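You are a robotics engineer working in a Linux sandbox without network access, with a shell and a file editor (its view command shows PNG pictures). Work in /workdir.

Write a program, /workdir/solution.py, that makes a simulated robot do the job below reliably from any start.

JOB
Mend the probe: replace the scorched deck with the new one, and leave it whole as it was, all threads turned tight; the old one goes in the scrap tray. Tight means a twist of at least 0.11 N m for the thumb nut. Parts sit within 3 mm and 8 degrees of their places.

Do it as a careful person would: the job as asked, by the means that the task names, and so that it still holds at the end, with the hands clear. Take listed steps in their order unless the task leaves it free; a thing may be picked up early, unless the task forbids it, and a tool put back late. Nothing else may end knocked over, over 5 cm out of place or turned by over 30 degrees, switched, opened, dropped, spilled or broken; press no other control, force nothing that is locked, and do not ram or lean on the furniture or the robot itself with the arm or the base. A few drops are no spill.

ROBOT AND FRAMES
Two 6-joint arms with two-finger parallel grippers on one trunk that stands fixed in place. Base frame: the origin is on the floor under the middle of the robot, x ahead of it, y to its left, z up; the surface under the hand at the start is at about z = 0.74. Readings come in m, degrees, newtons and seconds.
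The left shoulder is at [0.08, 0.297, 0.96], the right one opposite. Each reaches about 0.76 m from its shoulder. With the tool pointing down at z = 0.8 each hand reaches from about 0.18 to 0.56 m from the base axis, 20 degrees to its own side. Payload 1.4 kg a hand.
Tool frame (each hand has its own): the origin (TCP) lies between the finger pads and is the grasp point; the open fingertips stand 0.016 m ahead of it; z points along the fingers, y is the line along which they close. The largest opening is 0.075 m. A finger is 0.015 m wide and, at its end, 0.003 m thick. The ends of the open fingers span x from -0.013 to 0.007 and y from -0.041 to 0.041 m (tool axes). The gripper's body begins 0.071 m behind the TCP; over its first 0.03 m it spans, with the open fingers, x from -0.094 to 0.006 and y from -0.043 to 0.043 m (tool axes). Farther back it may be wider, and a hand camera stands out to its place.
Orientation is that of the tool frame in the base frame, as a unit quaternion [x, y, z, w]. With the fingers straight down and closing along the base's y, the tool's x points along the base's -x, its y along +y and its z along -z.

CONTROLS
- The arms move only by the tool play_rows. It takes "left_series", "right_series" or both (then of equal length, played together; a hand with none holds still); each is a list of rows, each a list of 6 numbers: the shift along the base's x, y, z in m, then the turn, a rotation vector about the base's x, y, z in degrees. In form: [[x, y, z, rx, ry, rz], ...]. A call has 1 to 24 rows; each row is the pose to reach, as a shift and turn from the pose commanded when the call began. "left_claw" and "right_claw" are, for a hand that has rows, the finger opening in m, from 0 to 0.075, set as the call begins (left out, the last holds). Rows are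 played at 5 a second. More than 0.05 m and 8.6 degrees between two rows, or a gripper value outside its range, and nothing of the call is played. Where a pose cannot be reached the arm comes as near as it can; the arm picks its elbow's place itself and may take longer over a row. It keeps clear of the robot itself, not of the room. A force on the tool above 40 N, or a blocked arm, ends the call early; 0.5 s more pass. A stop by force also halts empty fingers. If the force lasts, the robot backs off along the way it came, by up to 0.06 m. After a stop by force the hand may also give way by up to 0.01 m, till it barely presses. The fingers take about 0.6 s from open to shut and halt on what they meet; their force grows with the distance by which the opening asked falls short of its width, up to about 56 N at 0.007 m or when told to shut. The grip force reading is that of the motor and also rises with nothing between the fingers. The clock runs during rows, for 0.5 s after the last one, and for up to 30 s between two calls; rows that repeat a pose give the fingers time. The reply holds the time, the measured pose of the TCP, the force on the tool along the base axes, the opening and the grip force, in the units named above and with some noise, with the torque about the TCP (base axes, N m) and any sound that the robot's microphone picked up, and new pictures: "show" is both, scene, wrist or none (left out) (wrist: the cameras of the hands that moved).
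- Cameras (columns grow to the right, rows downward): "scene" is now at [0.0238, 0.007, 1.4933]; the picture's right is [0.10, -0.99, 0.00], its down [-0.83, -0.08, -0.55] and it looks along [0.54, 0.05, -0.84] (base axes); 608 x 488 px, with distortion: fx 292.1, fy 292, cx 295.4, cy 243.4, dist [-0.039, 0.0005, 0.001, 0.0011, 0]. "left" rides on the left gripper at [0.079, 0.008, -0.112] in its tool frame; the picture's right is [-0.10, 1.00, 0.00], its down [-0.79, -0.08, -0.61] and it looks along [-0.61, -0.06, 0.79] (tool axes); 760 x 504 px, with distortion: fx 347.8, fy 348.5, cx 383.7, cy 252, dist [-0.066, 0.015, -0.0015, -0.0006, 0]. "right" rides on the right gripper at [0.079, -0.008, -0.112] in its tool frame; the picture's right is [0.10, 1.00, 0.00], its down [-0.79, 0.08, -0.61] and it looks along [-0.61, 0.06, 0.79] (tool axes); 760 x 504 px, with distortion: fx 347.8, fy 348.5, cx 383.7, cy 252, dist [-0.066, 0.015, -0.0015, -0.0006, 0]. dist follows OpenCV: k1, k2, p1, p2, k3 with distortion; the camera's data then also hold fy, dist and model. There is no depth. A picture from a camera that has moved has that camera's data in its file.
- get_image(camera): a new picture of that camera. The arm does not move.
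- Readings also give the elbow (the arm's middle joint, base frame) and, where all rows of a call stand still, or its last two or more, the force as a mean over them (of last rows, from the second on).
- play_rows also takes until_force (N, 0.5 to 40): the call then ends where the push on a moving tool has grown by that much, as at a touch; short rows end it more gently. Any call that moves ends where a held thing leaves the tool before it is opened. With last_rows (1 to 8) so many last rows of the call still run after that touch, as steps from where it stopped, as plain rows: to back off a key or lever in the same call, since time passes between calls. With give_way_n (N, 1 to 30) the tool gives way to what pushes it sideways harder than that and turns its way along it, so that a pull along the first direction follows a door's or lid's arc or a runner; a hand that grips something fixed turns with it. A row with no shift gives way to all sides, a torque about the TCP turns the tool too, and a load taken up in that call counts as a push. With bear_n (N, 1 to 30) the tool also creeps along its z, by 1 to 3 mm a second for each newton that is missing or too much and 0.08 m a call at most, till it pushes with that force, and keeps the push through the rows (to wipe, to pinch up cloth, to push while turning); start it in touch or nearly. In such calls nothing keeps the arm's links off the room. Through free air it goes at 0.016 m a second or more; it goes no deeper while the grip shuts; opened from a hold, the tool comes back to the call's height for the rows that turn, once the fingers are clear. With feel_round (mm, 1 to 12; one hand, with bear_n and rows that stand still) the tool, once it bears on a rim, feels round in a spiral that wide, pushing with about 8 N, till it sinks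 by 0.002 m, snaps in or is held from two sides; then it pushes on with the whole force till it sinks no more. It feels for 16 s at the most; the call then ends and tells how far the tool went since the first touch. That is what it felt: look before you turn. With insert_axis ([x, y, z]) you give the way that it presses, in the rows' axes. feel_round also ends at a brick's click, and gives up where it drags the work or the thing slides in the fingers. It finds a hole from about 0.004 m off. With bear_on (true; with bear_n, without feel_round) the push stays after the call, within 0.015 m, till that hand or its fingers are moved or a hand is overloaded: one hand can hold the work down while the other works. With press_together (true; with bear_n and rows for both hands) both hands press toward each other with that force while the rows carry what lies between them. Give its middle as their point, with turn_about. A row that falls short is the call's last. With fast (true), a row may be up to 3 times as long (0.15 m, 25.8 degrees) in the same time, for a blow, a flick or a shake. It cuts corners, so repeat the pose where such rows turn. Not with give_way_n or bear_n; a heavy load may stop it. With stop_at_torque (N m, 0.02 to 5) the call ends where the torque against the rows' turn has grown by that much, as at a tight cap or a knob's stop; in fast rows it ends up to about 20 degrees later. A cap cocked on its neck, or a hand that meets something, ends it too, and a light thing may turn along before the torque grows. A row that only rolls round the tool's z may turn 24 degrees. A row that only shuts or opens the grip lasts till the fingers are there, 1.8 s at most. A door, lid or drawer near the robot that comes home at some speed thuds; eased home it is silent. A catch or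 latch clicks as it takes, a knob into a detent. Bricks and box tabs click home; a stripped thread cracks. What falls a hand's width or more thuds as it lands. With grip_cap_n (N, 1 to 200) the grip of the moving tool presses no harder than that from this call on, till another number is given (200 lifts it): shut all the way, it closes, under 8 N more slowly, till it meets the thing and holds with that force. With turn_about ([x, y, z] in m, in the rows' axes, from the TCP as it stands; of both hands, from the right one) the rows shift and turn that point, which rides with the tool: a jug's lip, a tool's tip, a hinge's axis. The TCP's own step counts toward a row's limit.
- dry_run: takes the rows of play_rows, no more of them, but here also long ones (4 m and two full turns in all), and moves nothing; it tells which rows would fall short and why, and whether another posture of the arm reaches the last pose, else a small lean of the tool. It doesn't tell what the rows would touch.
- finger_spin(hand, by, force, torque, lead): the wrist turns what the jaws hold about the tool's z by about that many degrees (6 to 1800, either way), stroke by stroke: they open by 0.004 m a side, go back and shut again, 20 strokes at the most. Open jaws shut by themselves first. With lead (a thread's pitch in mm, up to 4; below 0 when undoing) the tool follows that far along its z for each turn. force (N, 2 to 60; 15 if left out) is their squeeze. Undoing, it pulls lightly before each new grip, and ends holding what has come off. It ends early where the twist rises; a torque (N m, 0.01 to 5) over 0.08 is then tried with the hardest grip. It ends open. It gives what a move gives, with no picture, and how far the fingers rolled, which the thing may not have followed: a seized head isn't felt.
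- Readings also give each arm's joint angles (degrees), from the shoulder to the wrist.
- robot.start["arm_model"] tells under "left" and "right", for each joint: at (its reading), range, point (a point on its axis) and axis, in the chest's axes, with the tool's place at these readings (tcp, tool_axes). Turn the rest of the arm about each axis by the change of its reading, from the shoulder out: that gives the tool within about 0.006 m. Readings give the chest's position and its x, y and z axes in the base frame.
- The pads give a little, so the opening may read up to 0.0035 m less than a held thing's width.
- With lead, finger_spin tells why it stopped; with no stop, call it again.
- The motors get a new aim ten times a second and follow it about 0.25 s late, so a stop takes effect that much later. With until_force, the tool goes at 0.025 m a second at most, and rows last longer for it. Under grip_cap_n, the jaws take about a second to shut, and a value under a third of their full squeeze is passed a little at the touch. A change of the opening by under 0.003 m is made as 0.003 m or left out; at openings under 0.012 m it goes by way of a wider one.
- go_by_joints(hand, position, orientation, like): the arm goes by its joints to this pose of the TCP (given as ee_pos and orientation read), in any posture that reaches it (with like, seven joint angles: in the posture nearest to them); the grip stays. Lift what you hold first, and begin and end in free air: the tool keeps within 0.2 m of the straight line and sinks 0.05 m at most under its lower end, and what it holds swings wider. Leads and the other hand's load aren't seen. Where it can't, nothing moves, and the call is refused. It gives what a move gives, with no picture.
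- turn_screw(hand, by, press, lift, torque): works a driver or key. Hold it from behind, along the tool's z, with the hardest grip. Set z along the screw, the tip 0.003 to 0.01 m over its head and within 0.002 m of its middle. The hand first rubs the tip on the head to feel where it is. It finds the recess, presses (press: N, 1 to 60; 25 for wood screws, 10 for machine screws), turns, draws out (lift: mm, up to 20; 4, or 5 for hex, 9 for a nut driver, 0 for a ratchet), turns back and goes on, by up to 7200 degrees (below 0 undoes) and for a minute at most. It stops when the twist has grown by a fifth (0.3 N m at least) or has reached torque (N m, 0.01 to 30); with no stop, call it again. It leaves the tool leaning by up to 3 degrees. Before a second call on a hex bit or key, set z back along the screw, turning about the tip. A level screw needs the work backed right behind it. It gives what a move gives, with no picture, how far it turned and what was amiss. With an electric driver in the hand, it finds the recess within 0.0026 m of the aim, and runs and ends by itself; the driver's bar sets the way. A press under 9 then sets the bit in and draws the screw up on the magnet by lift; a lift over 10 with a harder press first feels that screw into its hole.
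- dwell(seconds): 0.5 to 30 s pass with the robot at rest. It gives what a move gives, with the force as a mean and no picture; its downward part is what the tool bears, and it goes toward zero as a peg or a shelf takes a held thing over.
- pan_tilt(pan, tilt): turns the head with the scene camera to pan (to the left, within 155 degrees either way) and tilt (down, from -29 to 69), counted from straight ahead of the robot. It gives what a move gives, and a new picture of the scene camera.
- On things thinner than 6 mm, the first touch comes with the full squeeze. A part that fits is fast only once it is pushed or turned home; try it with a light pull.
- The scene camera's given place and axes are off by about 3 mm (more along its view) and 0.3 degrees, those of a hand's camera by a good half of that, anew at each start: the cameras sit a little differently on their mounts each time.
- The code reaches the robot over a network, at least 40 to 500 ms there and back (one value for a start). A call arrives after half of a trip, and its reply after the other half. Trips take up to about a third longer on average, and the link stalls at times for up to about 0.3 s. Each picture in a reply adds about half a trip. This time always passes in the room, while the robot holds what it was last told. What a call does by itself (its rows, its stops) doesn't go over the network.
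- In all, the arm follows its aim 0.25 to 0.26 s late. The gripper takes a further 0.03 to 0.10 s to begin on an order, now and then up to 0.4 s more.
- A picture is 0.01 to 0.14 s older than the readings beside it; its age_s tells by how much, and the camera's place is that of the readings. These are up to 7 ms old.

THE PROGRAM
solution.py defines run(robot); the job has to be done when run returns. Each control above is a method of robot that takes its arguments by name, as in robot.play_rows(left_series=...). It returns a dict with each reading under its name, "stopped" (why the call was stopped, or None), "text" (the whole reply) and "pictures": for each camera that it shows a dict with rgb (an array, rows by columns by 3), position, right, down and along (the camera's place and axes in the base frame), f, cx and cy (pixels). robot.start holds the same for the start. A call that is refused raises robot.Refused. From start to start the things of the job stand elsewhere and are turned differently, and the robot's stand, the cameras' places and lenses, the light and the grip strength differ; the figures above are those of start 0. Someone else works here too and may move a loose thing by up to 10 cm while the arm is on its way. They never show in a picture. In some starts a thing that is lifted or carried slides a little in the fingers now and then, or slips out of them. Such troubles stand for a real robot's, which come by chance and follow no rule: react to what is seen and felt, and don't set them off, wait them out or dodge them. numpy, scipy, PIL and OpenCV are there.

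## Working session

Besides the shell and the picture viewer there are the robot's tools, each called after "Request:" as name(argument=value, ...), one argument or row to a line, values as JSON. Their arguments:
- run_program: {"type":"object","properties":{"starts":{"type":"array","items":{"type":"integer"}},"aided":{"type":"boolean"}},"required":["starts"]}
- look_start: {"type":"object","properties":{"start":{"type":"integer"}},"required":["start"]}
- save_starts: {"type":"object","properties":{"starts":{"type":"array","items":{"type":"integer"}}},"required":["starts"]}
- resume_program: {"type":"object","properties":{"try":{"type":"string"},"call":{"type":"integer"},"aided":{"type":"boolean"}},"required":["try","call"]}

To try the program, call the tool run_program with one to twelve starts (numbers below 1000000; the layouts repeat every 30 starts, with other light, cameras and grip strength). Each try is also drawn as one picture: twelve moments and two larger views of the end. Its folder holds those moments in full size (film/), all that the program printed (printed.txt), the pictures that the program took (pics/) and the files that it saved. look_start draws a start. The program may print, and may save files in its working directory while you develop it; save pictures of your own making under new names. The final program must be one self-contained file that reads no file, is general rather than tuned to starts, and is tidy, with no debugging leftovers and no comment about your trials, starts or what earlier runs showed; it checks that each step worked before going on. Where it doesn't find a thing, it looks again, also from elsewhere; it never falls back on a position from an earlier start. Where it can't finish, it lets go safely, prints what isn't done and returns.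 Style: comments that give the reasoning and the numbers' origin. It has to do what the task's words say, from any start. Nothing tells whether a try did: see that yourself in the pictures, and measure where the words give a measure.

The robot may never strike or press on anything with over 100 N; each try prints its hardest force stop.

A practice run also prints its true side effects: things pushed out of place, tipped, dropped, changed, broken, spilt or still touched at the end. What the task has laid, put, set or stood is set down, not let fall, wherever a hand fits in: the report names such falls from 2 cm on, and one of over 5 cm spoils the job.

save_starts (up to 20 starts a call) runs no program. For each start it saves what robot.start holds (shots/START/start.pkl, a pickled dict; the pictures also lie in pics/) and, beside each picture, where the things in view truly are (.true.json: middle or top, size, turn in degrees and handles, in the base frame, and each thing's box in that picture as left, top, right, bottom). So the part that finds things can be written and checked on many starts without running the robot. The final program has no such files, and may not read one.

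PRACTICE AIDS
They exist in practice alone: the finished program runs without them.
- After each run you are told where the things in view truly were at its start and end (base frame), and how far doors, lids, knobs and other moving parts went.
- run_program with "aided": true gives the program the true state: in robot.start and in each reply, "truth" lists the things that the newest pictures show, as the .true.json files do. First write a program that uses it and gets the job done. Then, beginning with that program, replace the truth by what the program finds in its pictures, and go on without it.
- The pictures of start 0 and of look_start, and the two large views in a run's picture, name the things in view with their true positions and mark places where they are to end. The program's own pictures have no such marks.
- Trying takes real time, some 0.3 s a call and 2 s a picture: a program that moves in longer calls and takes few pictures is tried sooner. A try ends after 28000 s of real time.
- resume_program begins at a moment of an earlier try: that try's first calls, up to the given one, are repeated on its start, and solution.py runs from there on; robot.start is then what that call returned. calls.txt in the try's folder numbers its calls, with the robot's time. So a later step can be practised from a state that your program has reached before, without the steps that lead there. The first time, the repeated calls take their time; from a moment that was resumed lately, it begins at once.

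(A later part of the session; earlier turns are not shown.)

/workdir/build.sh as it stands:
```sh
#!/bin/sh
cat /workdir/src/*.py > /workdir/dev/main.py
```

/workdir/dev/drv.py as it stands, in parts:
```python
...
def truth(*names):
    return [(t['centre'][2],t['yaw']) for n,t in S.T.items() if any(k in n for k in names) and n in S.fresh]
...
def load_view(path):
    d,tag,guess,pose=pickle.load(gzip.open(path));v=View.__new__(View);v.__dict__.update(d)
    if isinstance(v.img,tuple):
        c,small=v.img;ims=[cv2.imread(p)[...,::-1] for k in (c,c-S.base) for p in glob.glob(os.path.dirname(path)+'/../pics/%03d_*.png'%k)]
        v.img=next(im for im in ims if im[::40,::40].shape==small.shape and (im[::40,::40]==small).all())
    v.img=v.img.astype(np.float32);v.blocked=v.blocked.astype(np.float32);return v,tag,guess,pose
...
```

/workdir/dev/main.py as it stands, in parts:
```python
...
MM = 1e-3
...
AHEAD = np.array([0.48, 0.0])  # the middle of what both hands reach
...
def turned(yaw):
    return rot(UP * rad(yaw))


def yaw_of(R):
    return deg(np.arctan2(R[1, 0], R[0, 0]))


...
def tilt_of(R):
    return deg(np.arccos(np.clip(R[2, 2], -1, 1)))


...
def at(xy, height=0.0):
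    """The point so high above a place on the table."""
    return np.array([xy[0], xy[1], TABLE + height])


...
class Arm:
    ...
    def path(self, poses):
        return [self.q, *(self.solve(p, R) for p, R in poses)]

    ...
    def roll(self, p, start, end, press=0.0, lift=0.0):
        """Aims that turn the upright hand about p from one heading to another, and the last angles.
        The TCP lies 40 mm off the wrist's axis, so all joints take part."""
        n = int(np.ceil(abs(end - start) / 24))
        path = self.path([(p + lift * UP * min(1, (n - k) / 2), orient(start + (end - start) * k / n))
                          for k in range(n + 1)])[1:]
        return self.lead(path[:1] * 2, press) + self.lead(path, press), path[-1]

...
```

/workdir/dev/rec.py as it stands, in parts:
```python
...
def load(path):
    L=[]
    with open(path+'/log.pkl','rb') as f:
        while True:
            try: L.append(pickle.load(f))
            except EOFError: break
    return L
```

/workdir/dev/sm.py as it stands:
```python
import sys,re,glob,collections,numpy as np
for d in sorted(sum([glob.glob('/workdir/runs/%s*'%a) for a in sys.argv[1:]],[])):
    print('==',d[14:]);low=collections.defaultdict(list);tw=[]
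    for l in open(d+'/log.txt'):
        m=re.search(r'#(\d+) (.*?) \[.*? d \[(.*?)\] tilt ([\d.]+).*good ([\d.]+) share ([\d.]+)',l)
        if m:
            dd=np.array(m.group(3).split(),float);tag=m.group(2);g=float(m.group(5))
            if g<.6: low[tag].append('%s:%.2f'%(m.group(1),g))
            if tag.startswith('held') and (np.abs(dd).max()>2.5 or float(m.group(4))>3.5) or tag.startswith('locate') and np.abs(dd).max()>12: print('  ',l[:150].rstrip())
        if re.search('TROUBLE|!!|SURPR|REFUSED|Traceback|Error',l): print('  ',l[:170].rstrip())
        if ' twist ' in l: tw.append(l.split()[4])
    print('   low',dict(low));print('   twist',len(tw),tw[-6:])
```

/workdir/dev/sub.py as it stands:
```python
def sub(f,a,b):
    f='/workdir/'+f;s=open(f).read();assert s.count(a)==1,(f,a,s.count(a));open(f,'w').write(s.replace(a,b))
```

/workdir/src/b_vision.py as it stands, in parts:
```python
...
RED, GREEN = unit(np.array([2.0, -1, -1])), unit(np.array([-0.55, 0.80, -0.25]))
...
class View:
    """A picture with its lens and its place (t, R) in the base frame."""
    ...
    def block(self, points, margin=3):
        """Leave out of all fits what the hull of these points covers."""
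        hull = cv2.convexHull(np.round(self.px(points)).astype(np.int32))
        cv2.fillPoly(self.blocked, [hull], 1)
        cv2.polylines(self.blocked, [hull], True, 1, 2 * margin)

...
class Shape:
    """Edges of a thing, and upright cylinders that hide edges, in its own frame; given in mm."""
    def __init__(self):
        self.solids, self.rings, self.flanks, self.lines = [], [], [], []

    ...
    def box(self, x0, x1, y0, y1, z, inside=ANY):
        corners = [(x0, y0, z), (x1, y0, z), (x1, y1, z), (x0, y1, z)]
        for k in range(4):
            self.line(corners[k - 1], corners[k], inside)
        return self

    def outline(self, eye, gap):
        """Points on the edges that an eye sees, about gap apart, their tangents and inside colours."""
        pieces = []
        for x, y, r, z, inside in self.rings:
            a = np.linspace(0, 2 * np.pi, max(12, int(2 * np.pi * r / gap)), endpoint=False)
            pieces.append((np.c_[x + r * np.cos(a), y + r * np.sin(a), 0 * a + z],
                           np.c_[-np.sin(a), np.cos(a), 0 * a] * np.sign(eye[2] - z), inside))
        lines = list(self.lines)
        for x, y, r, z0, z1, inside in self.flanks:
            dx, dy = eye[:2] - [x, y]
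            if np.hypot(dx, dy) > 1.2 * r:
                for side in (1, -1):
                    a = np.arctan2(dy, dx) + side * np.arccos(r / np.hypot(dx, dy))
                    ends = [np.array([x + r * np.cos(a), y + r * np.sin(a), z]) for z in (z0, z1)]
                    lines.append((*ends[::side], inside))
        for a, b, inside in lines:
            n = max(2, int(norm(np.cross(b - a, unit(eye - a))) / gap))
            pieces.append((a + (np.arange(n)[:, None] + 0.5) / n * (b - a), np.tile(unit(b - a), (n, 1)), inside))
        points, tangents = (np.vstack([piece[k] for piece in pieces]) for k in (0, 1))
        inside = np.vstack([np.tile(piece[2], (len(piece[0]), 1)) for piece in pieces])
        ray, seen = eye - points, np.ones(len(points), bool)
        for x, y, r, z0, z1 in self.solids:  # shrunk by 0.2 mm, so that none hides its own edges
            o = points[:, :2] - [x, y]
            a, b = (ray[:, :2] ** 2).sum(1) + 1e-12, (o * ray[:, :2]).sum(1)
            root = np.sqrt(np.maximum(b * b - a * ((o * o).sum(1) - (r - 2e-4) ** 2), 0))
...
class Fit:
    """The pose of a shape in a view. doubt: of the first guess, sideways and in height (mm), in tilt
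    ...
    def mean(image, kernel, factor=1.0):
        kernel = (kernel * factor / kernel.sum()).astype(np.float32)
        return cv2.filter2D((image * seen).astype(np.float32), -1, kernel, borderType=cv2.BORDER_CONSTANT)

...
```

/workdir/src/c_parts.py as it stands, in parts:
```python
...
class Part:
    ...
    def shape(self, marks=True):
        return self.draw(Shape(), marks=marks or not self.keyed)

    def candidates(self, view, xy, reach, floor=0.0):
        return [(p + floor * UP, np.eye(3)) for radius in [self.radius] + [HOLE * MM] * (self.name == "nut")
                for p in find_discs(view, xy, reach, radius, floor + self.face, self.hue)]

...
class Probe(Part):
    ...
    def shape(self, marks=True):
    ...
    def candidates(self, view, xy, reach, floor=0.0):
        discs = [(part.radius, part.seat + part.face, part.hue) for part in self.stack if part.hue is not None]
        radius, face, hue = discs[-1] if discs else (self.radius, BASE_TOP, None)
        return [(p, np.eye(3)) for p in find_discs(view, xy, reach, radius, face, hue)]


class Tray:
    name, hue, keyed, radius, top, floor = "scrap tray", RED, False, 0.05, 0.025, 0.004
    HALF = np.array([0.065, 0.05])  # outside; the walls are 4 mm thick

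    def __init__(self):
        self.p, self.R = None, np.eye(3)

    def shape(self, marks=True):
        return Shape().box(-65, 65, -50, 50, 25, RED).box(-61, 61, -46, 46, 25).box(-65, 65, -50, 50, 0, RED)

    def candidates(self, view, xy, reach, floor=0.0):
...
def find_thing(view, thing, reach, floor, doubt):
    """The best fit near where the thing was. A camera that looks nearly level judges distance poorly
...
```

View /workdir/pics/m.png

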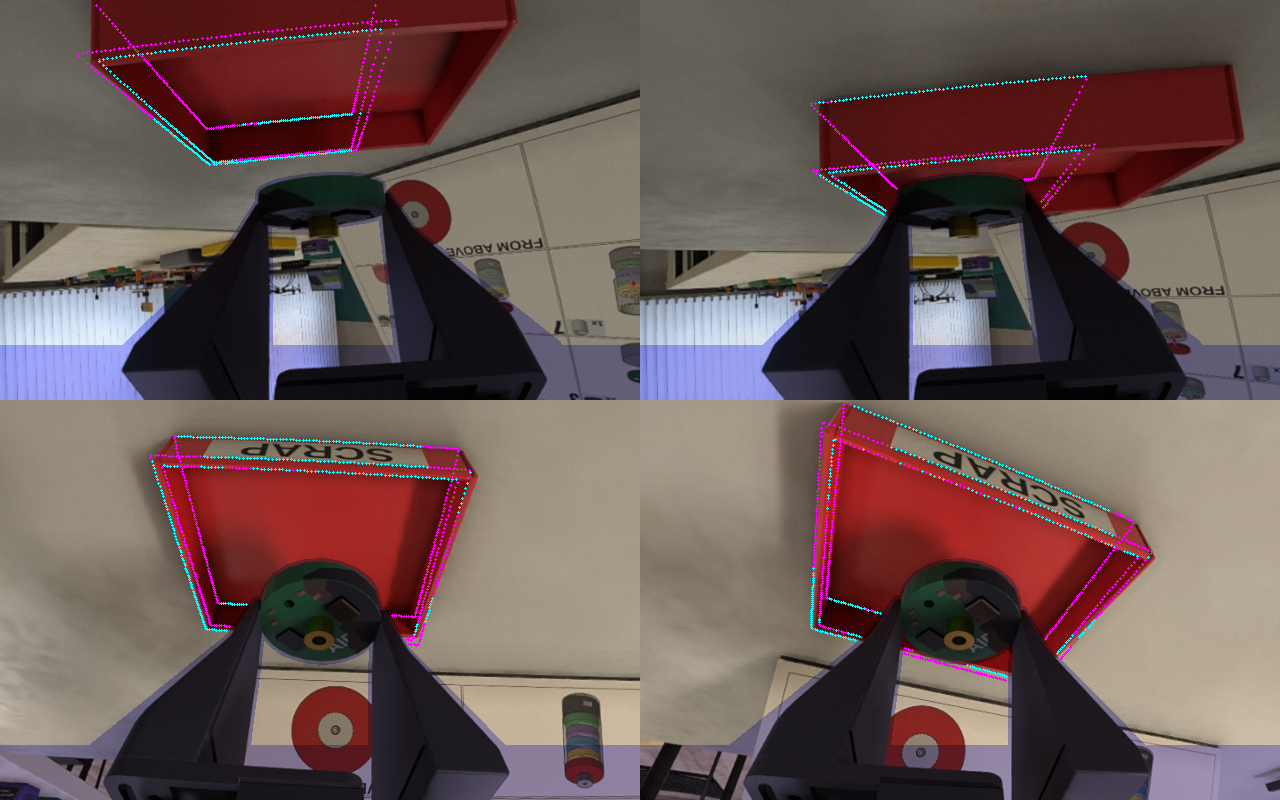

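```bash
cd /workdir; cat tab.py | head -20; python3 - <<'EOF'
import json,glob
seen=set()
for s in range(30):
    for f in glob.glob(f'/workdir/shots/{s}/pics/*.true.json'):
        d=json.load(open(f));d=d if isinstance(d,list) else d.get('things',d)
        for t in d:
            if 'tray' in t['name']:
                k=(tuple(sorted(t)),str(t.get('size')))
                if k not in seen: seen.add(k);print(s,t)
EOF
```

```text
import json,glob,pickle,sys
def truth(s):
    T={}
    for c in ('scene','left','right'):
        try: d=json.load(open(f'shots/{s}/pics/000_{c}.true.json'))
        except Exception as e: continue
        for t in d['things']:
            if 'centre' in t: T[t['name']]=t
    return T
if __name__=='__main__':
  for s in range(40):
    T=truth(s)
    g=lambda n:(T[n]['centre'][:2],T[n]['yaw']) if n in T else None
    order=[n.split()[0] for n,t in sorted(T.items(),key=lambda x:x[1]['centre'][2]) if 'deck' in n and n!='new deck']
    other=[(n,t['centre'][:2]) for n,t in T.items() if not any(k in n for k in ('deck','probe','nut','tray','spar','rib'))]
    print(s,'P',g('probe base'),'N',g('new deck'),'T',g('scrap tray'),order,g('main spar'),other)
0 {'name': 'scrap tray', 'top': [0.446, 0.022, 0.744], 'size': [0.122, 0.092], 'yaw': 11.0}
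0 {'name': 'scrap tray', 'centre': [0.446, 0.022, 0.752], 'size': [0.13, 0.1, 0.025], 'yaw': 11.0, 'tilt': 0, 'foot_top_z': [0.74, 0.765], 'box': [286, 243, 326, 287]}
1 {'name': 'scrap tray', 'centre': [0.55, -0.04, 0.752], 'size': [0.13, 0.1, 0.025], 'yaw': -90.0, 'tilt': 0, 'foot_top_z': [0.74, 0.765]}
```

```bash
cd /workdir; PYTHONPATH=dev python3 - <<'EOF'
from sub import sub
sub('src/b_vision.py',"self.solids, self.rings, self.flanks, self.lines = [], [], [], []","self.solids, self.rings, self.flanks, self.lines, self.blocks = [], [], [], [], []")
sub('src/b_vision.py','''    def outline(self, eye, gap):''','''    def block(self, x, y, z, inside):
        """The silhouette of a block that reaches so far from the origin."""
        self.blocks.append((np.array([(-x, -y), (x, -y), (x, y), (-x, y)]) * MM, z * MM, inside))
        return self

    def outline(self, eye, gap):''')
sub('src/b_vision.py','''        for a, b, inside in lines:
''','''        for corners, z, inside in self.blocks:  # the foot of the sides that face the eye, the top of the others
            sides = [(a, b, z * ((eye[:2] - a) @ (a + b) < 0)) for a, b in zip(corners, np.roll(corners, -1, 0))]
            loop = np.array([(*corner, level) for a, b, level in sides for corner in (a, b)])
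            lines += [(a, b, inside) for a, b in zip(loop, np.roll(loop, -1, 0)) if (a != b).any()]
        for a, b, inside in lines:
''')
sub('src/c_parts.py',"Shape().box(-65, 65, -50, 50, 25, RED).box(-61, 61, -46, 46, 25).box(-65, 65, -50, 50, 0, RED)","Shape().block(65, 50, 25, RED).box(-61, 61, -46, 46, 25)")
EOF
./build.sh; cat > dev/t15.py <<'EOF'
import sys;sys.path.insert(0,'/workdir/dev')
from drv import *
ims=[]
for run,n,yaw in (('022_start2',160,48),('022_start2',162,48),('024_start13',159,90),('024_start13',161,90),('022_start13',161,90),('022_start13',163,90)):
    v,tag,guess,pose=load_view('/workdir/runs/%s/v/%03d.pkl'%(run,n))
    im=v.img.copy();im[v.blocked>0]*=[.7,.7,1];im=im.astype(np.uint8)
    t=Tray();t.p=at([.708,.063]) if yaw==48 else guess;t.R=turned(yaw)
    f=find_thing(v,t,.045,0,(8,4));print(f.p*1e3,yaw_of(f.R),tilt_of(f.R),f.good)
    for p,m in zip(f.edges.uv,f.edges.met): cv2.circle(im,tuple(np.round(p).astype(int).tolist()),1,(0,255,255) if m else (255,0,255),-1)
    ims.append(im[:400,60:700])
cv2.imwrite('/workdir/pics/m.png',np.vstack([np.hstack(ims[i:i+2]) for i in range(0,4,2)])[...,::-1])
sys.path.insert(0,'/workdir');import tab,os;os.chdir('/workdir')
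for s in range(30):
    st=pickle.load(open(f'/workdir/shots/{s}/start.pkl','rb'));v=View(st['pictures']['scene']);T=tab.truth(s).get('scrap tray');t=Tray()
    for p,R in t.candidates(v,AHEAD,.55):
        f=Fit(v,t.shape(),p,R,(5,3,.3,5),(4,));print(s,'%.2f'%f.good,T and ((f.p[:2]-T['centre'][:2])*1e3).round(),T and round((yaw_of(f.R)-T['yaw']+90)%180-90),end=' | ')
EOF
python3 dev/t15.py
```

```text
[693.28  57.36 741.31] 48.15226559463719 1.5598550949497676 0.6231578947368421
[701.83  52.77 741.37] 47.64538236038827 1.130791722367777 0.6279683377308707
[ 560.32 -144.05  741.19] 89.83821788985341 5.673551985974527 0.5864485981308412
[ 559.89 -144.87  741.25] 91.42982487156566 1.0786393725045884 0.5884861407249466
[ 558.99 -141.22  740.68] 90.72482189499738 1.4400350907677262 0.5831435079726651
[ 561.03 -140.76  739.63] 90.80756122533347 3.451631175294216 0.5311827956989247
0 0.51 [-6. -1.] 0 | 2 0.84 None None | 8 0.23 [-1. 15.] 83 | 14 0.24 [11. 20.] -83 | 16 0.66 [-5.  2.] 1 | 18 0.27 [-9. 14.] 86 | 23 0.77 [-1. -2.] 1 | 24 0.53 [5. 0.] 1 | 27 0.57 [-2.  1.] 0 | 29 0.22 [-31.  -9.] -87 | 
```

View /workdir/pics/m.png

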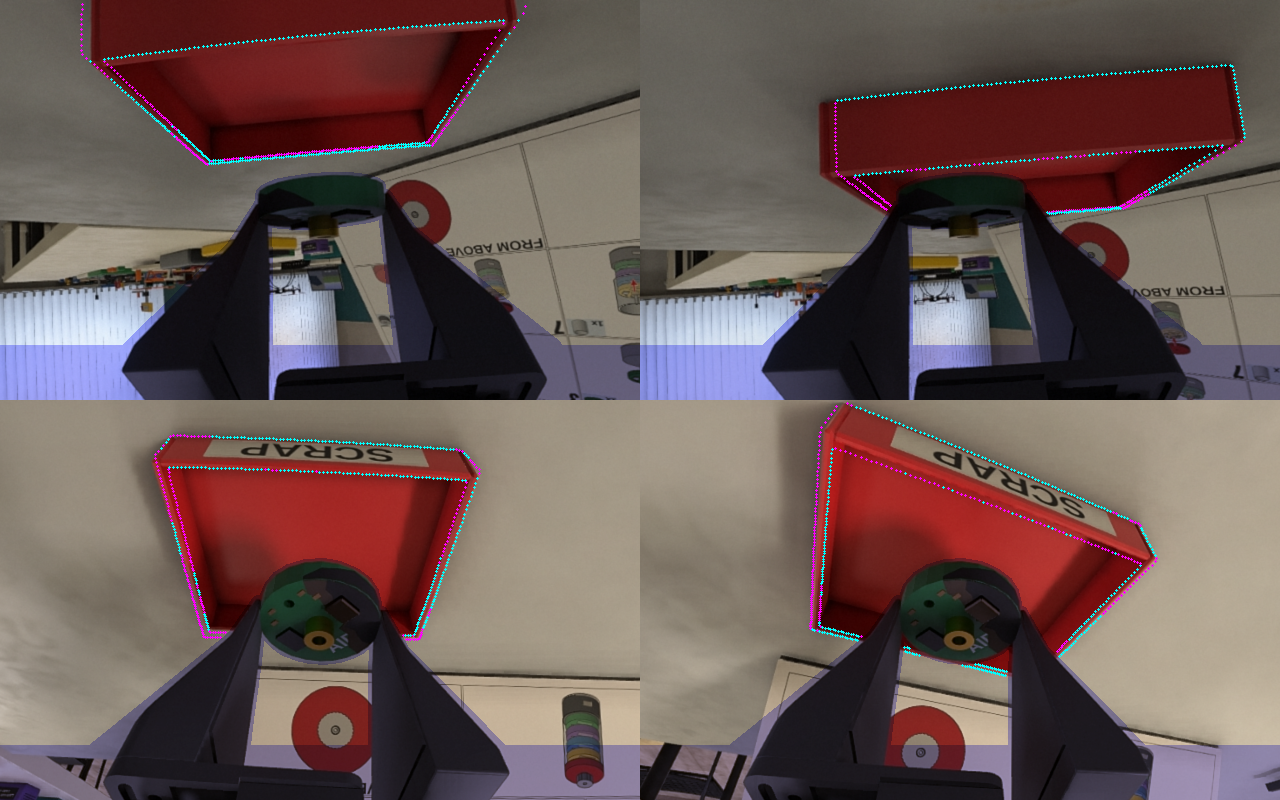

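```bash
cd /workdir; cat > dev/t15.py <<'EOF'
import sys;sys.path.insert(0,'/workdir/dev')
from drv import *
V=[]
for run,n,yaw in (('022_start2',160,48),('022_start2',162,48),('024_start13',159,90),('024_start13',161,90),('022_start13',161,90),('022_start13',163,90)):
    v,tag,guess,pose=load_view('/workdir/runs/%s/v/%03d.pkl'%(run,n))
    t=Tray();t.p=at([.708,.063]) if yaw==48 else guess;t.R=turned(yaw)
    V.append((v,find_thing(v,t,.045,0,(8,4))))
def sc(a):
    s=Shape().block(a[0],a[1],a[2],RED).box(-a[3],a[3],-a[4],a[4],a[2])
    return np.array([Fit(v,s,f.p,f.R,(4,4,3,3),(14,5)).good for v,f in V])
for a in [(65,50,25,61,46),(64,49,25,61,46),(63,48,25,61,46),(63,48,25,60,45),(62.5,47.5,25,59.5,44.5),(64,49,25,60,45),(63,48,24,60,45),(63.5,48.5,25,60.5,45.5),(62,47,25,59,44),(63,48,25,59,44),(64,49,25,62,47),(65,50,25,62,47)]:
    g=sc(a);print(a,g,g.mean().round(3))
EOF
python3 dev/t15.py
```

```text
(65, 50, 25, 61, 46) [0.63 0.64 0.56 0.52 0.49 0.53] 0.562
(64, 49, 25, 61, 46) [0.68 0.62 0.73 0.77 0.78 0.69] 0.711
(63, 48, 25, 61, 46) [0.66 0.66 0.82 0.69 0.78 0.72] 0.72
(63, 48, 25, 60, 45) [0.68 0.67 0.72 0.73 0.76 0.7 ] 0.707
(62.5, 47.5, 25, 59.5, 44.5) [0.73 0.66 0.7  0.71 0.73 0.79] 0.719
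(64, 49, 25, 60, 45) [0.62 0.62 0.53 0.48 0.6  0.49] 0.557
(63, 48, 24, 60, 45) [0.68 0.65 0.79 0.84 0.82 0.75] 0.753
(63.5, 48.5, 25, 60.5, 45.5) [0.67 0.67 0.72 0.76 0.74 0.65] 0.704
(62, 47, 25, 59, 44) [0.71 0.67 0.71 0.71 0.69 0.56] 0.675
(63, 48, 25, 59, 44) [0.6  0.61 0.55 0.64 0.54 0.56] 0.584
(64, 49, 25, 62, 47) [0.66 0.63 0.82 0.73 0.8  0.69] 0.72
(65, 50, 25, 62, 47) [0.68 0.76 0.77 0.8  0.79 0.74] 0.76
```

```bash
cd /workdir; sed -i 's/^for a in \[.*/for a in [(64,49,24,61.5,46.5),(64,49,24,61,46),(64,49,24,62,47),(63.5,48.5,24,61,46),(63.5,48.5,24,60.5,45.5),(64.5,49.5,24,62,47),(64.5,49.5,25,62,47),(64,49,23.5,61.5,46.5),(65,50,24,62.5,47.5),(65,50,25,62.5,47.5),(65,50,25,63,48),(64,49,23,61,46),(63,48,23,60.5,45.5)]:/' dev/t15.py; python3 dev/t15.py; ls runs/*/pics/*_scene.png | grep -v 000_ | cut -d/ -f2 | uniq | tr '\n' ' '
```

```text
(64, 49, 24, 61.5, 46.5) [0.62 0.79 0.79 0.8  0.78 0.84] 0.77
(64, 49, 24, 61, 46) [0.68 0.79 0.8  0.87 0.82 0.82] 0.796
(64, 49, 24, 62, 47) [0.73 0.81 0.67 0.7  0.68 0.66] 0.708
(63.5, 48.5, 24, 61, 46) [0.6  0.72 0.79 0.82 0.78 0.85] 0.761
(63.5, 48.5, 24, 60.5, 45.5) [0.68 0.72 0.79 0.86 0.82 0.81] 0.779
(64.5, 49.5, 24, 62, 47) [0.63 0.79 0.78 0.76 0.75 0.79] 0.75
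(64.5, 49.5, 25, 62, 47) [0.63 0.63 0.76 0.76 0.77 0.81] 0.728
(64, 49, 23.5, 61.5, 46.5) [0.63 0.68 0.78 0.8  0.76 0.76] 0.735
(65, 50, 24, 62.5, 47.5) [0.62 0.75 0.75 0.75 0.71 0.7 ] 0.714
(65, 50, 25, 62.5, 47.5) [0.62 0.66 0.79 0.73 0.77 0.85] 0.736
(65, 50, 25, 63, 48) [0.72 0.65 0.76 0.75 0.79 0.72] 0.735
(64, 49, 23, 61, 46) [0.68 0.69 0.86 0.92 0.84 0.87] 0.81
(63, 48, 23, 60.5, 45.5) [0.64 0.69 0.8  0.79 0.71 0.76] 0.733
004_start0 008_start26 018_start26 021_start13 021_start2 022_start13 022_start2 024_start0 024_start13 024_start16 024_start5 
```

```bash
cd /workdir; PYTHONPATH=dev python3 - <<'EOF'
from sub import sub
sub('src/c_parts.py',"Shape().block(65, 50, 25, RED).box(-61, 61, -46, 46, 25)","Shape().block(64, 49, 23, RED).box(-61, 61, -46, 46, 23)")
sub('src/c_parts.py',"# outside; the walls are 4 mm thick","# to its corner posts; the inside is 4 mm less")
EOF
./build.sh; python3 - <<'EOF'
import sys;sys.path.insert(0,'/workdir/dev')
from drv import *
import json
for r in '021_start13 021_start2 024_start0 024_start16 024_start5'.split():
    p=sorted(glob.glob('/workdir/runs/%s/pics/*_scene.png'%r))[1];j=json.load(open(p[:-3]+'json'));j['rgb']=cv2.imread(p)[...,::-1]
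    v=View(j);t=Tray()
    for p,R in t.candidates(v,AHEAD,.55):
        f=Fit(v,t.shape(),p,R,(5,3,.3,5),(4,));print(r,'%.2f'%f.good,f.p*1e3,yaw_of(f.R))
EOF
```

```text
021_start13 0.70 [ 564.55 -141.27  740.62] 89.6730705355071
021_start2 0.85 [707.86  63.13 741.61] 48.35185024560703
024_start0 0.78 [440.61  21.01 741.96] 10.989093681451296
024_start16 0.78 [ 452.43 -293.3   741.27] 46.80176220227029
024_start5 0.55 [706.68  60.89 739.54] 90.17570064177926
```

Request:
run_program(
  starts=[0,5,16,19],
  aided=true,
)

```text
start 0: the program ran to its end; ended at 604 s after 348 calls; force stops 0; side effects: none; picture: runs/025_start0/film.png
truly, at the start (base frame, m): probe base middle [0.528, 0.15, 0.802], turned -118.0 degrees; new deck middle [0.526, -0.16, 0.749], turned 144.0 degrees; camera deck middle [0.528, 0.15, 0.797], turned -118.0 degrees; compass deck middle [0.528, 0.15, 0.815], turned -118.0 degrees; radio deck middle [0.528, 0.15, 0.833], turned -118.0 degrees; probe shell middle [0.528, 0.15, 0.806], turned -118.0 degrees; probe lid middle [0.528, 0.15, 0.847], turned -118.0 degrees; thumb nut middle [0.528, 0.15, 0.859], turned -118.0 degrees; scorched deck middle [0.528, 0.15, 0.779], turned -118.0 degrees; scrap tray top [0.446, 0.022, 0.744], turned 11.0 degrees; scrap tray middle [0.446, 0.022, 0.752], turned 11.0 degrees; main spar middle [0.64, 0.397, 0.759], turned 0.0 degrees; rear spar middle [0.64, 0.433, 0.758], turned 0.0 degrees; servo rib middle [0.568, 0.494, 0.761], turned -90.0 degrees; spar rest middle [0.64, 0.415, 0.747], turned 0.0 degrees
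truly, at the end (base frame, m): probe base middle [0.289, 0.204, 0.802], turned -56.0 degrees; new deck middle [0.271, 0.098, 0.749], turned -32.0 degrees; camera deck middle [0.493, 0.189, 0.749], turned -109.0 degrees; compass deck middle [0.387, 0.352, 0.749], turned -86.0 degrees; radio deck middle [0.31, 0.35, 0.749], turned -84.0 degrees; probe shell middle [0.419, 0.16, 0.776], turned -117.0 degrees; probe lid middle [0.447, 0.263, 0.745], turned -100.0 degrees; thumb nut middle [0.265, 0.306, 0.747], turned 118.0 degrees; scorched deck middle [0.443, 0.033, 0.753], turned -174.0 degrees; scrap tray top [0.446, 0.022, 0.744], turned 11.0 degrees; servo rib middle [0.568, 0.494, 0.761], turned -90.0 degrees; wing rib middle [0.567, 0.547, 0.76], turned -90.0 degrees; wing rib middle [0.572, 0.584, 0.762], turned -90.0 degrees; wing rib middle [0.564, 0.621, 0.759], turned -90.0 degrees; rib holder middle [0.572, 0.555, 0.748], turned -90.0 degrees; rear spar middle [0.64, 0.433, 0.758], turned 0.0 degrees
Trouble: the scrap tray is out of reach
Trouble: the new deck does not take the key rod
Trouble: the new deck does not take the key rod
Trouble: the new deck does not take the key rod
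Trouble: the new deck does not take the key rod
Trouble: the new deck does not take the key rod
Not done 14 put on the new deck the new deck does not take the key rod

start 5: the program ran to its end; ended at 839 s after 447 calls; force stops 0; side effects: none; picture: runs/025_start5/film.png
truly, at the start (base frame, m): probe base middle [0.532, 0.266, 0.802], turned -140.0 degrees; new deck middle [0.679, 0.25, 0.749], turned -4.0 degrees; camera deck middle [0.532, 0.266, 0.797], turned -140.0 degrees; compass deck middle [0.532, 0.266, 0.815], turned -140.0 degrees; radio deck middle [0.532, 0.266, 0.833], turned -140.0 degrees; probe shell middle [0.532, 0.266, 0.806], turned -140.0 degrees; probe lid middle [0.532, 0.266, 0.847], turned -140.0 degrees; thumb nut middle [0.532, 0.266, 0.859], turned -140.0 degrees; scorched deck middle [0.532, 0.266, 0.779], turned -140.0 degrees; scrap tray top [0.7, 0.06, 0.744], turned -90.0 degrees
truly, at the end (base frame, m): probe base middle [0.511, 0.268, 0.802], turned -141.0 degrees; new deck middle [0.512, 0.268, 0.779], turned -141.0 degrees; camera deck middle [0.512, 0.268, 0.797], turned -141.0 degrees; compass deck middle [0.512, 0.268, 0.815], turned -142.0 degrees; radio deck middle [0.512, 0.268, 0.833], turned -142.0 degrees; probe shell middle [0.512, 0.269, 0.806], turned -141.0 degrees; probe lid middle [0.512, 0.268, 0.847], turned -142.0 degrees; thumb nut middle [0.511, 0.268, 0.859], turned -19.0 degrees; scorched deck middle [0.687, 0.071, 0.753], turned -135.0 degrees; scrap tray top [0.7, 0.06, 0.744], turned -90.0 degrees
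Trouble: the new deck is not where it was
Trouble: the scorched deck is not where it was
Done t 832.7 wall 1291

start 16: the program ran to its end; ended at 849 s after 456 calls; force stops 0; side effects: probe nut is still touched; probe lid is still touched; picture: runs/025_start16/film.png
truly, at the start (base frame, m): probe base middle [0.46, -0.071, 0.802], turned -155.0 degrees; new deck middle [0.28, -0.263, 0.749], turned -89.0 degrees; camera deck middle [0.46, -0.071, 0.797], turned -155.0 degrees; compass deck middle [0.46, -0.071, 0.815], turned -156.0 degrees; radio deck middle [0.46, -0.071, 0.833], turned -155.0 degrees; probe shell middle [0.46, -0.071, 0.806], turned -155.0 degrees; probe lid middle [0.46, -0.071, 0.847], turned -155.0 degrees; thumb nut middle [0.46, -0.071, 0.859], turned -155.0 degrees; scorched deck middle [0.46, -0.071, 0.779], turned -155.0 degrees; scrap tray top [0.457, -0.293, 0.744], turned -134.0 degrees; scrap tray middle [0.457, -0.293, 0.752], turned -134.0 degrees; leaflet middle [0.662, -0.433, 0.873], turned -138.0 degrees
truly, at the end (base frame, m): probe base middle [0.375, -0.156, 0.93], turned -147.0 degrees; new deck middle [0.381, -0.165, 0.909], turned -147.0 degrees; camera deck middle [0.377, -0.158, 0.926], turned -147.0 degrees; compass deck middle [0.373, -0.151, 0.942], turned -147.0 degrees; radio deck middle [0.369, -0.145, 0.958], turned -147.0 degrees; probe shell middle [0.375, -0.155, 0.934], turned -106.0 degrees; probe lid middle [0.364, -0.14, 0.97], turned -109.0 degrees; thumb nut middle [0.362, -0.136, 0.981], turned -64.0 degrees; scorched deck middle [0.448, -0.285, 0.753], turned 125.0 degrees; scrap tray top [0.457, -0.293, 0.744], turned -134.0 degrees; scrap tray middle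 [0.457, -0.293, 0.752], turned -134.0 degrees; main spar middle [0.733, -0.03, 0.759], turned -45.0 degrees; leaflet middle [0.662, -0.433, 0.873], turned -138.0 degrees; spar rest middle [0.746, -0.018, 0.747], turned -45.0 degrees; rear spar middle [0.759, -0.005, 0.758], turned -45.0 degrees
Trouble: [ 0.46 -0.07  0.88] is out of the right arm's reach
Trouble: the scorched deck is not where it was
Trouble: the shell sticks
Trouble: something lies where the probe was to go
Trouble: something lies where the probe was to go
Trouble: something lies where the probe was to go
Trouble: something lies where the probe was to go
Trouble: something lies where the probe was to go
Not done 22 tighten the nut something lies where the probe was to go

start 19: the program ran to its end; ended at 673 s after 368 calls; force stops 0; side effects: none; picture: runs/025_start19/film.png
truly, at the start (base frame, m): probe base middle [0.35, 0.154, 0.802], turned -58.0 degrees; new deck middle [0.463, 0.188, 0.749], turned -26.0 degrees; camera deck middle [0.35, 0.154, 0.797], turned -58.0 degrees; compass deck middle [0.35, 0.154, 0.815], turned -58.0 degrees; radio deck middle [0.35, 0.154, 0.833], turned -58.0 degrees; probe shell middle [0.35, 0.154, 0.806], turned -58.0 degrees; probe lid middle [0.35, 0.154, 0.847], turned -58.0 degrees; thumb nut middle [0.35, 0.154, 0.859], turned -58.0 degrees; scorched deck middle [0.35, 0.154, 0.779], turned -58.0 degrees; scrap tray top [0.621, 0.044, 0.744], turned 146.0 degrees; main spar middle [0.64, 0.497, 0.759], turned 0.0 degrees; rear spar middle [0.64, 0.533, 0.758], turned 0.0 degrees; scrap tray middle [0.621, 0.044, 0.752], turned 146.0 degrees; servo rib middle [0.568, 0.594, 0.761], turned -90.0 degrees; spar rest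 middle [0.64, 0.515, 0.747], turned 0.0 degrees
truly, at the end (base frame, m): probe base middle [0.271, 0.097, 0.802], turned -55.0 degrees; new deck middle [0.27, 0.098, 0.779], turned -55.0 degrees; camera deck middle [0.27, 0.097, 0.797], turned -55.0 degrees; compass deck middle [0.27, 0.097, 0.815], turned -55.0 degrees; radio deck middle [0.27, 0.097, 0.833], turned -56.0 degrees; probe shell middle [0.27, 0.098, 0.806], turned -57.0 degrees; probe lid middle [0.27, 0.097, 0.847], turned -54.0 degrees; thumb nut middle [0.271, 0.097, 0.859], turned 20.0 degrees; scorched deck middle [0.601, 0.059, 0.753], turned -34.0 degrees; scrap tray top [0.621, 0.044, 0.744], turned 146.0 degrees; servo rib middle [0.568, 0.594, 0.761], turned -90.0 degrees; wing rib middle [0.567, 0.647, 0.76], turned -90.0 degrees; rear spar middle [0.64, 0.533, 0.758], turned 0.0 degrees; main spar middle [0.64, 0.497, 0.759], turned 0.0 degrees; wing rib middle [0.572, 0.684, 0.762], turned -90.0 degrees; rib holder middle [0.572, 0.655, 0.748], turned -90.0 degrees
Trouble: the shell is not where it was
Trouble: [ 0.22 -0.01  0.88] is out of the right arm's reach
Trouble: [ 0.22 -0.01  0.88] is out of the right arm's reach
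Trouble: [ 0.22 -0.01  0.88] is out of the right arm's reach
Trouble: [ 0.22 -0.01  0.88] is out of the right arm's reach
Trouble: [ 0.22 -0.01  0.88] is out of the right arm's reach
Not done 22 tighten the nut [ 0.22 -0.01  0.88] is out of the right arm's reach
```

```bash
cd /workdir; python3 dev/sm.py 025
```

```text
== 025_start0
   [12 23]     #6 held probe [328.6 202.9 747.5] d [ 2.8 -1.2  0. ] tilt 0.3 yaw 0 good 0.86 share 0.92 | true err [ 6. -3. -0.] yaw 118 tilt 0
   [162 333] TROUBLE the scrap tray is out of reach
   [236 458] TROUBLE the new deck does not take the key rod
   [259 487] TROUBLE the new deck does not take the key rod
   [291 526] TROUBLE the new deck does not take the key rod
   [314 555] TROUBLE the new deck does not take the key rod
   [339 586] TROUBLE the new deck does not take the key rod
   low {'probe': ['65:0.58'], 'held shell': ['76:0.56']}
   twist 0 []
== 025_start16
   [8 17] TROUBLE [ 0.46 -0.07  0.88] is out of the right arm's reach
   [17 33]     #8 held probe [ 286.2 -118.1  746.7] d [3.7 2.2 0.2] tilt 0.3 yaw -0 good 0.89 share 0.91 | true err [ 5. -0.  2.] yaw 156 tilt 0
   [141 304] TROUBLE the scorched deck is not where it was
   [259 501]     #209 held radio deck [ 284.  -122.8  861.4] d [-0.5 -0.3 -5.5] tilt 0.4 yaw -63 good 0.86 share 0.87 | true err [ 4. -3.  0.] yaw 89 til
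   [305 570] TROUBLE the shell sticks
   [401 772]    !! ['the left forearm leant on something, up to 9 N'] None
   [427 816] TROUBLE something lies where the probe was to go
   [430 820]     #301 held probe [ 368.1 -177.5  875.7] d [-0.2 -5.3 -5. ] tilt 14.2 yaw -6 good 0.15 share 0.91 | true err [  4. -10.   5.] yaw 141 tilt
   [432 822] TROUBLE something lies where the probe was to go
   [435 826]     #302 held probe [ 369.6 -176.8  876.4] d [ 0.7 -4.5 -4.8] tilt 14.2 yaw -6 good 0.15 share 0.91 | true err [  5. -10.   5.] yaw 141 tilt
   [437 828] TROUBLE something lies where the probe was to go
   [440 832]     #303 held probe [ 370.5 -167.   872.6] d [-0.7 -0.3 -0.5] tilt 7.5 yaw -6 good 0.05 share 0.88 | true err [ 4. -5. 10.] yaw 141 tilt 26
   [442 834] TROUBLE something lies where the probe was to go
   [445 837]     #304 held probe [ 372.  -166.7  871.3] d [ 1.7 -0.9  0.9] tilt 4.7 yaw -7 good 0.05 share 0.85 | true err [ 5. -6. 10.] yaw 140 tilt 26
   [447 839] TROUBLE something lies where the probe was to go
   [450 843]     #305 held probe [ 372.2 -163.5  872.7] d [1.  1.7 2. ] tilt 4.7 yaw -7 good 0.06 share 0.75 | true err [ 5. -3. 12.] yaw 140 tilt 26
   [456 848] REFUSED play_rows row 6 steps farther than a row can; nothing moved
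   low {'held shell': ['64:0.58', '225:0.55', '227:0.52', '229:0.54', '231:0.58'], 'locate scorched deck': ['122:0.46'], 'base': ['297:0.52'], 'held probe': ['300:0.13', '301:0.15', '302:0.15', '303:0.05', '304:0.05', '305:0.06']}
   twist 17 ['-0.080', '0.120', '0.160', '0.165', '0.195', '0.235']
== 025_start19
   [90 200]     #68 held shell [333.3   5.4 752.1] d [ 0.6 -0.2 -6.2] tilt 0.2 yaw -3 good 0.82 share 0.80 | true err [ 4. -1.  1.] yaw 55 tilt 0
   [259 475]     #205 locate shell [336.5 -22.3 740.6] d [  3.3 -28.1  -0.4] tilt 0.2 yaw -0 good 0.28 share 0.98 | true err [-22.  25.   1.] yaw 58 tilt
   [259 475] TROUBLE the shell is not where it was
   [262 480]     #206 locate shell [362.6 -47.4 740.8] d [ 29.4 -53.2  -0.2] tilt 0.1 yaw 0 good 0.77 share 1.00 | true err [ 5. -0.  1.] yaw 58 tilt 0
   [268 491]     #210 held shell [360.5 -48.2 741.5] d [ 1.5 -2.1  4.1] tilt 0.0 yaw -3 good 0.90 share 0.75 | true err [ 3. -1.  2.] yaw 56 tilt 0
   [352 650] TROUBLE [ 0.22 -0.01  0.88] is out of the right arm's reach
   [355 654] TROUBLE [ 0.22 -0.01  0.88] is out of the right arm's reach
   [358 658] TROUBLE [ 0.22 -0.01  0.88] is out of the right arm's reach
   [361 662] TROUBLE [ 0.22 -0.01  0.88] is out of the right arm's reach
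   [364 666] TROUBLE [ 0.22 -0.01  0.88] is out of the right arm's reach
   low {'locate shell': ['205:0.28']}
   twist 0 []
== 025_start5
   [12 23]     #6 held probe [344.9 289.6 748.9] d [ 4.2 -0.   0.2] tilt 0.4 yaw 0 good 0.88 share 0.91 | true err [11.  5. -0.] yaw 140 tilt 1
   [23 53] TROUBLE the new deck is not where it was
   [26 60]     #13 locate new deck [697.9 334.6 741.3] d [17.5 82.5  1.3] tilt 0.2 yaw -0 good 0.93 share 0.90 | true err [10.  5.  1.] yaw 3 tilt 0
   [179 377] TROUBLE the scorched deck is not where it was
   [428 806]     #302 held probe [332.7 292.6 744.2] d [-3.1  0.4 -0.3] tilt 0.5 yaw -0 good 0.83 share 0.90 | true err [10.  6.  0.] yaw 141 tilt 0
   low {'locate new deck': ['12:0.02'], 'held shell': ['75:0.57', '238:0.58', '243:0.59'], 'locate scorched deck': ['162:0.48']}
   twist 24 ['0.040', '0.060', '0.125', '0.135', '0.175', '0.230']
```

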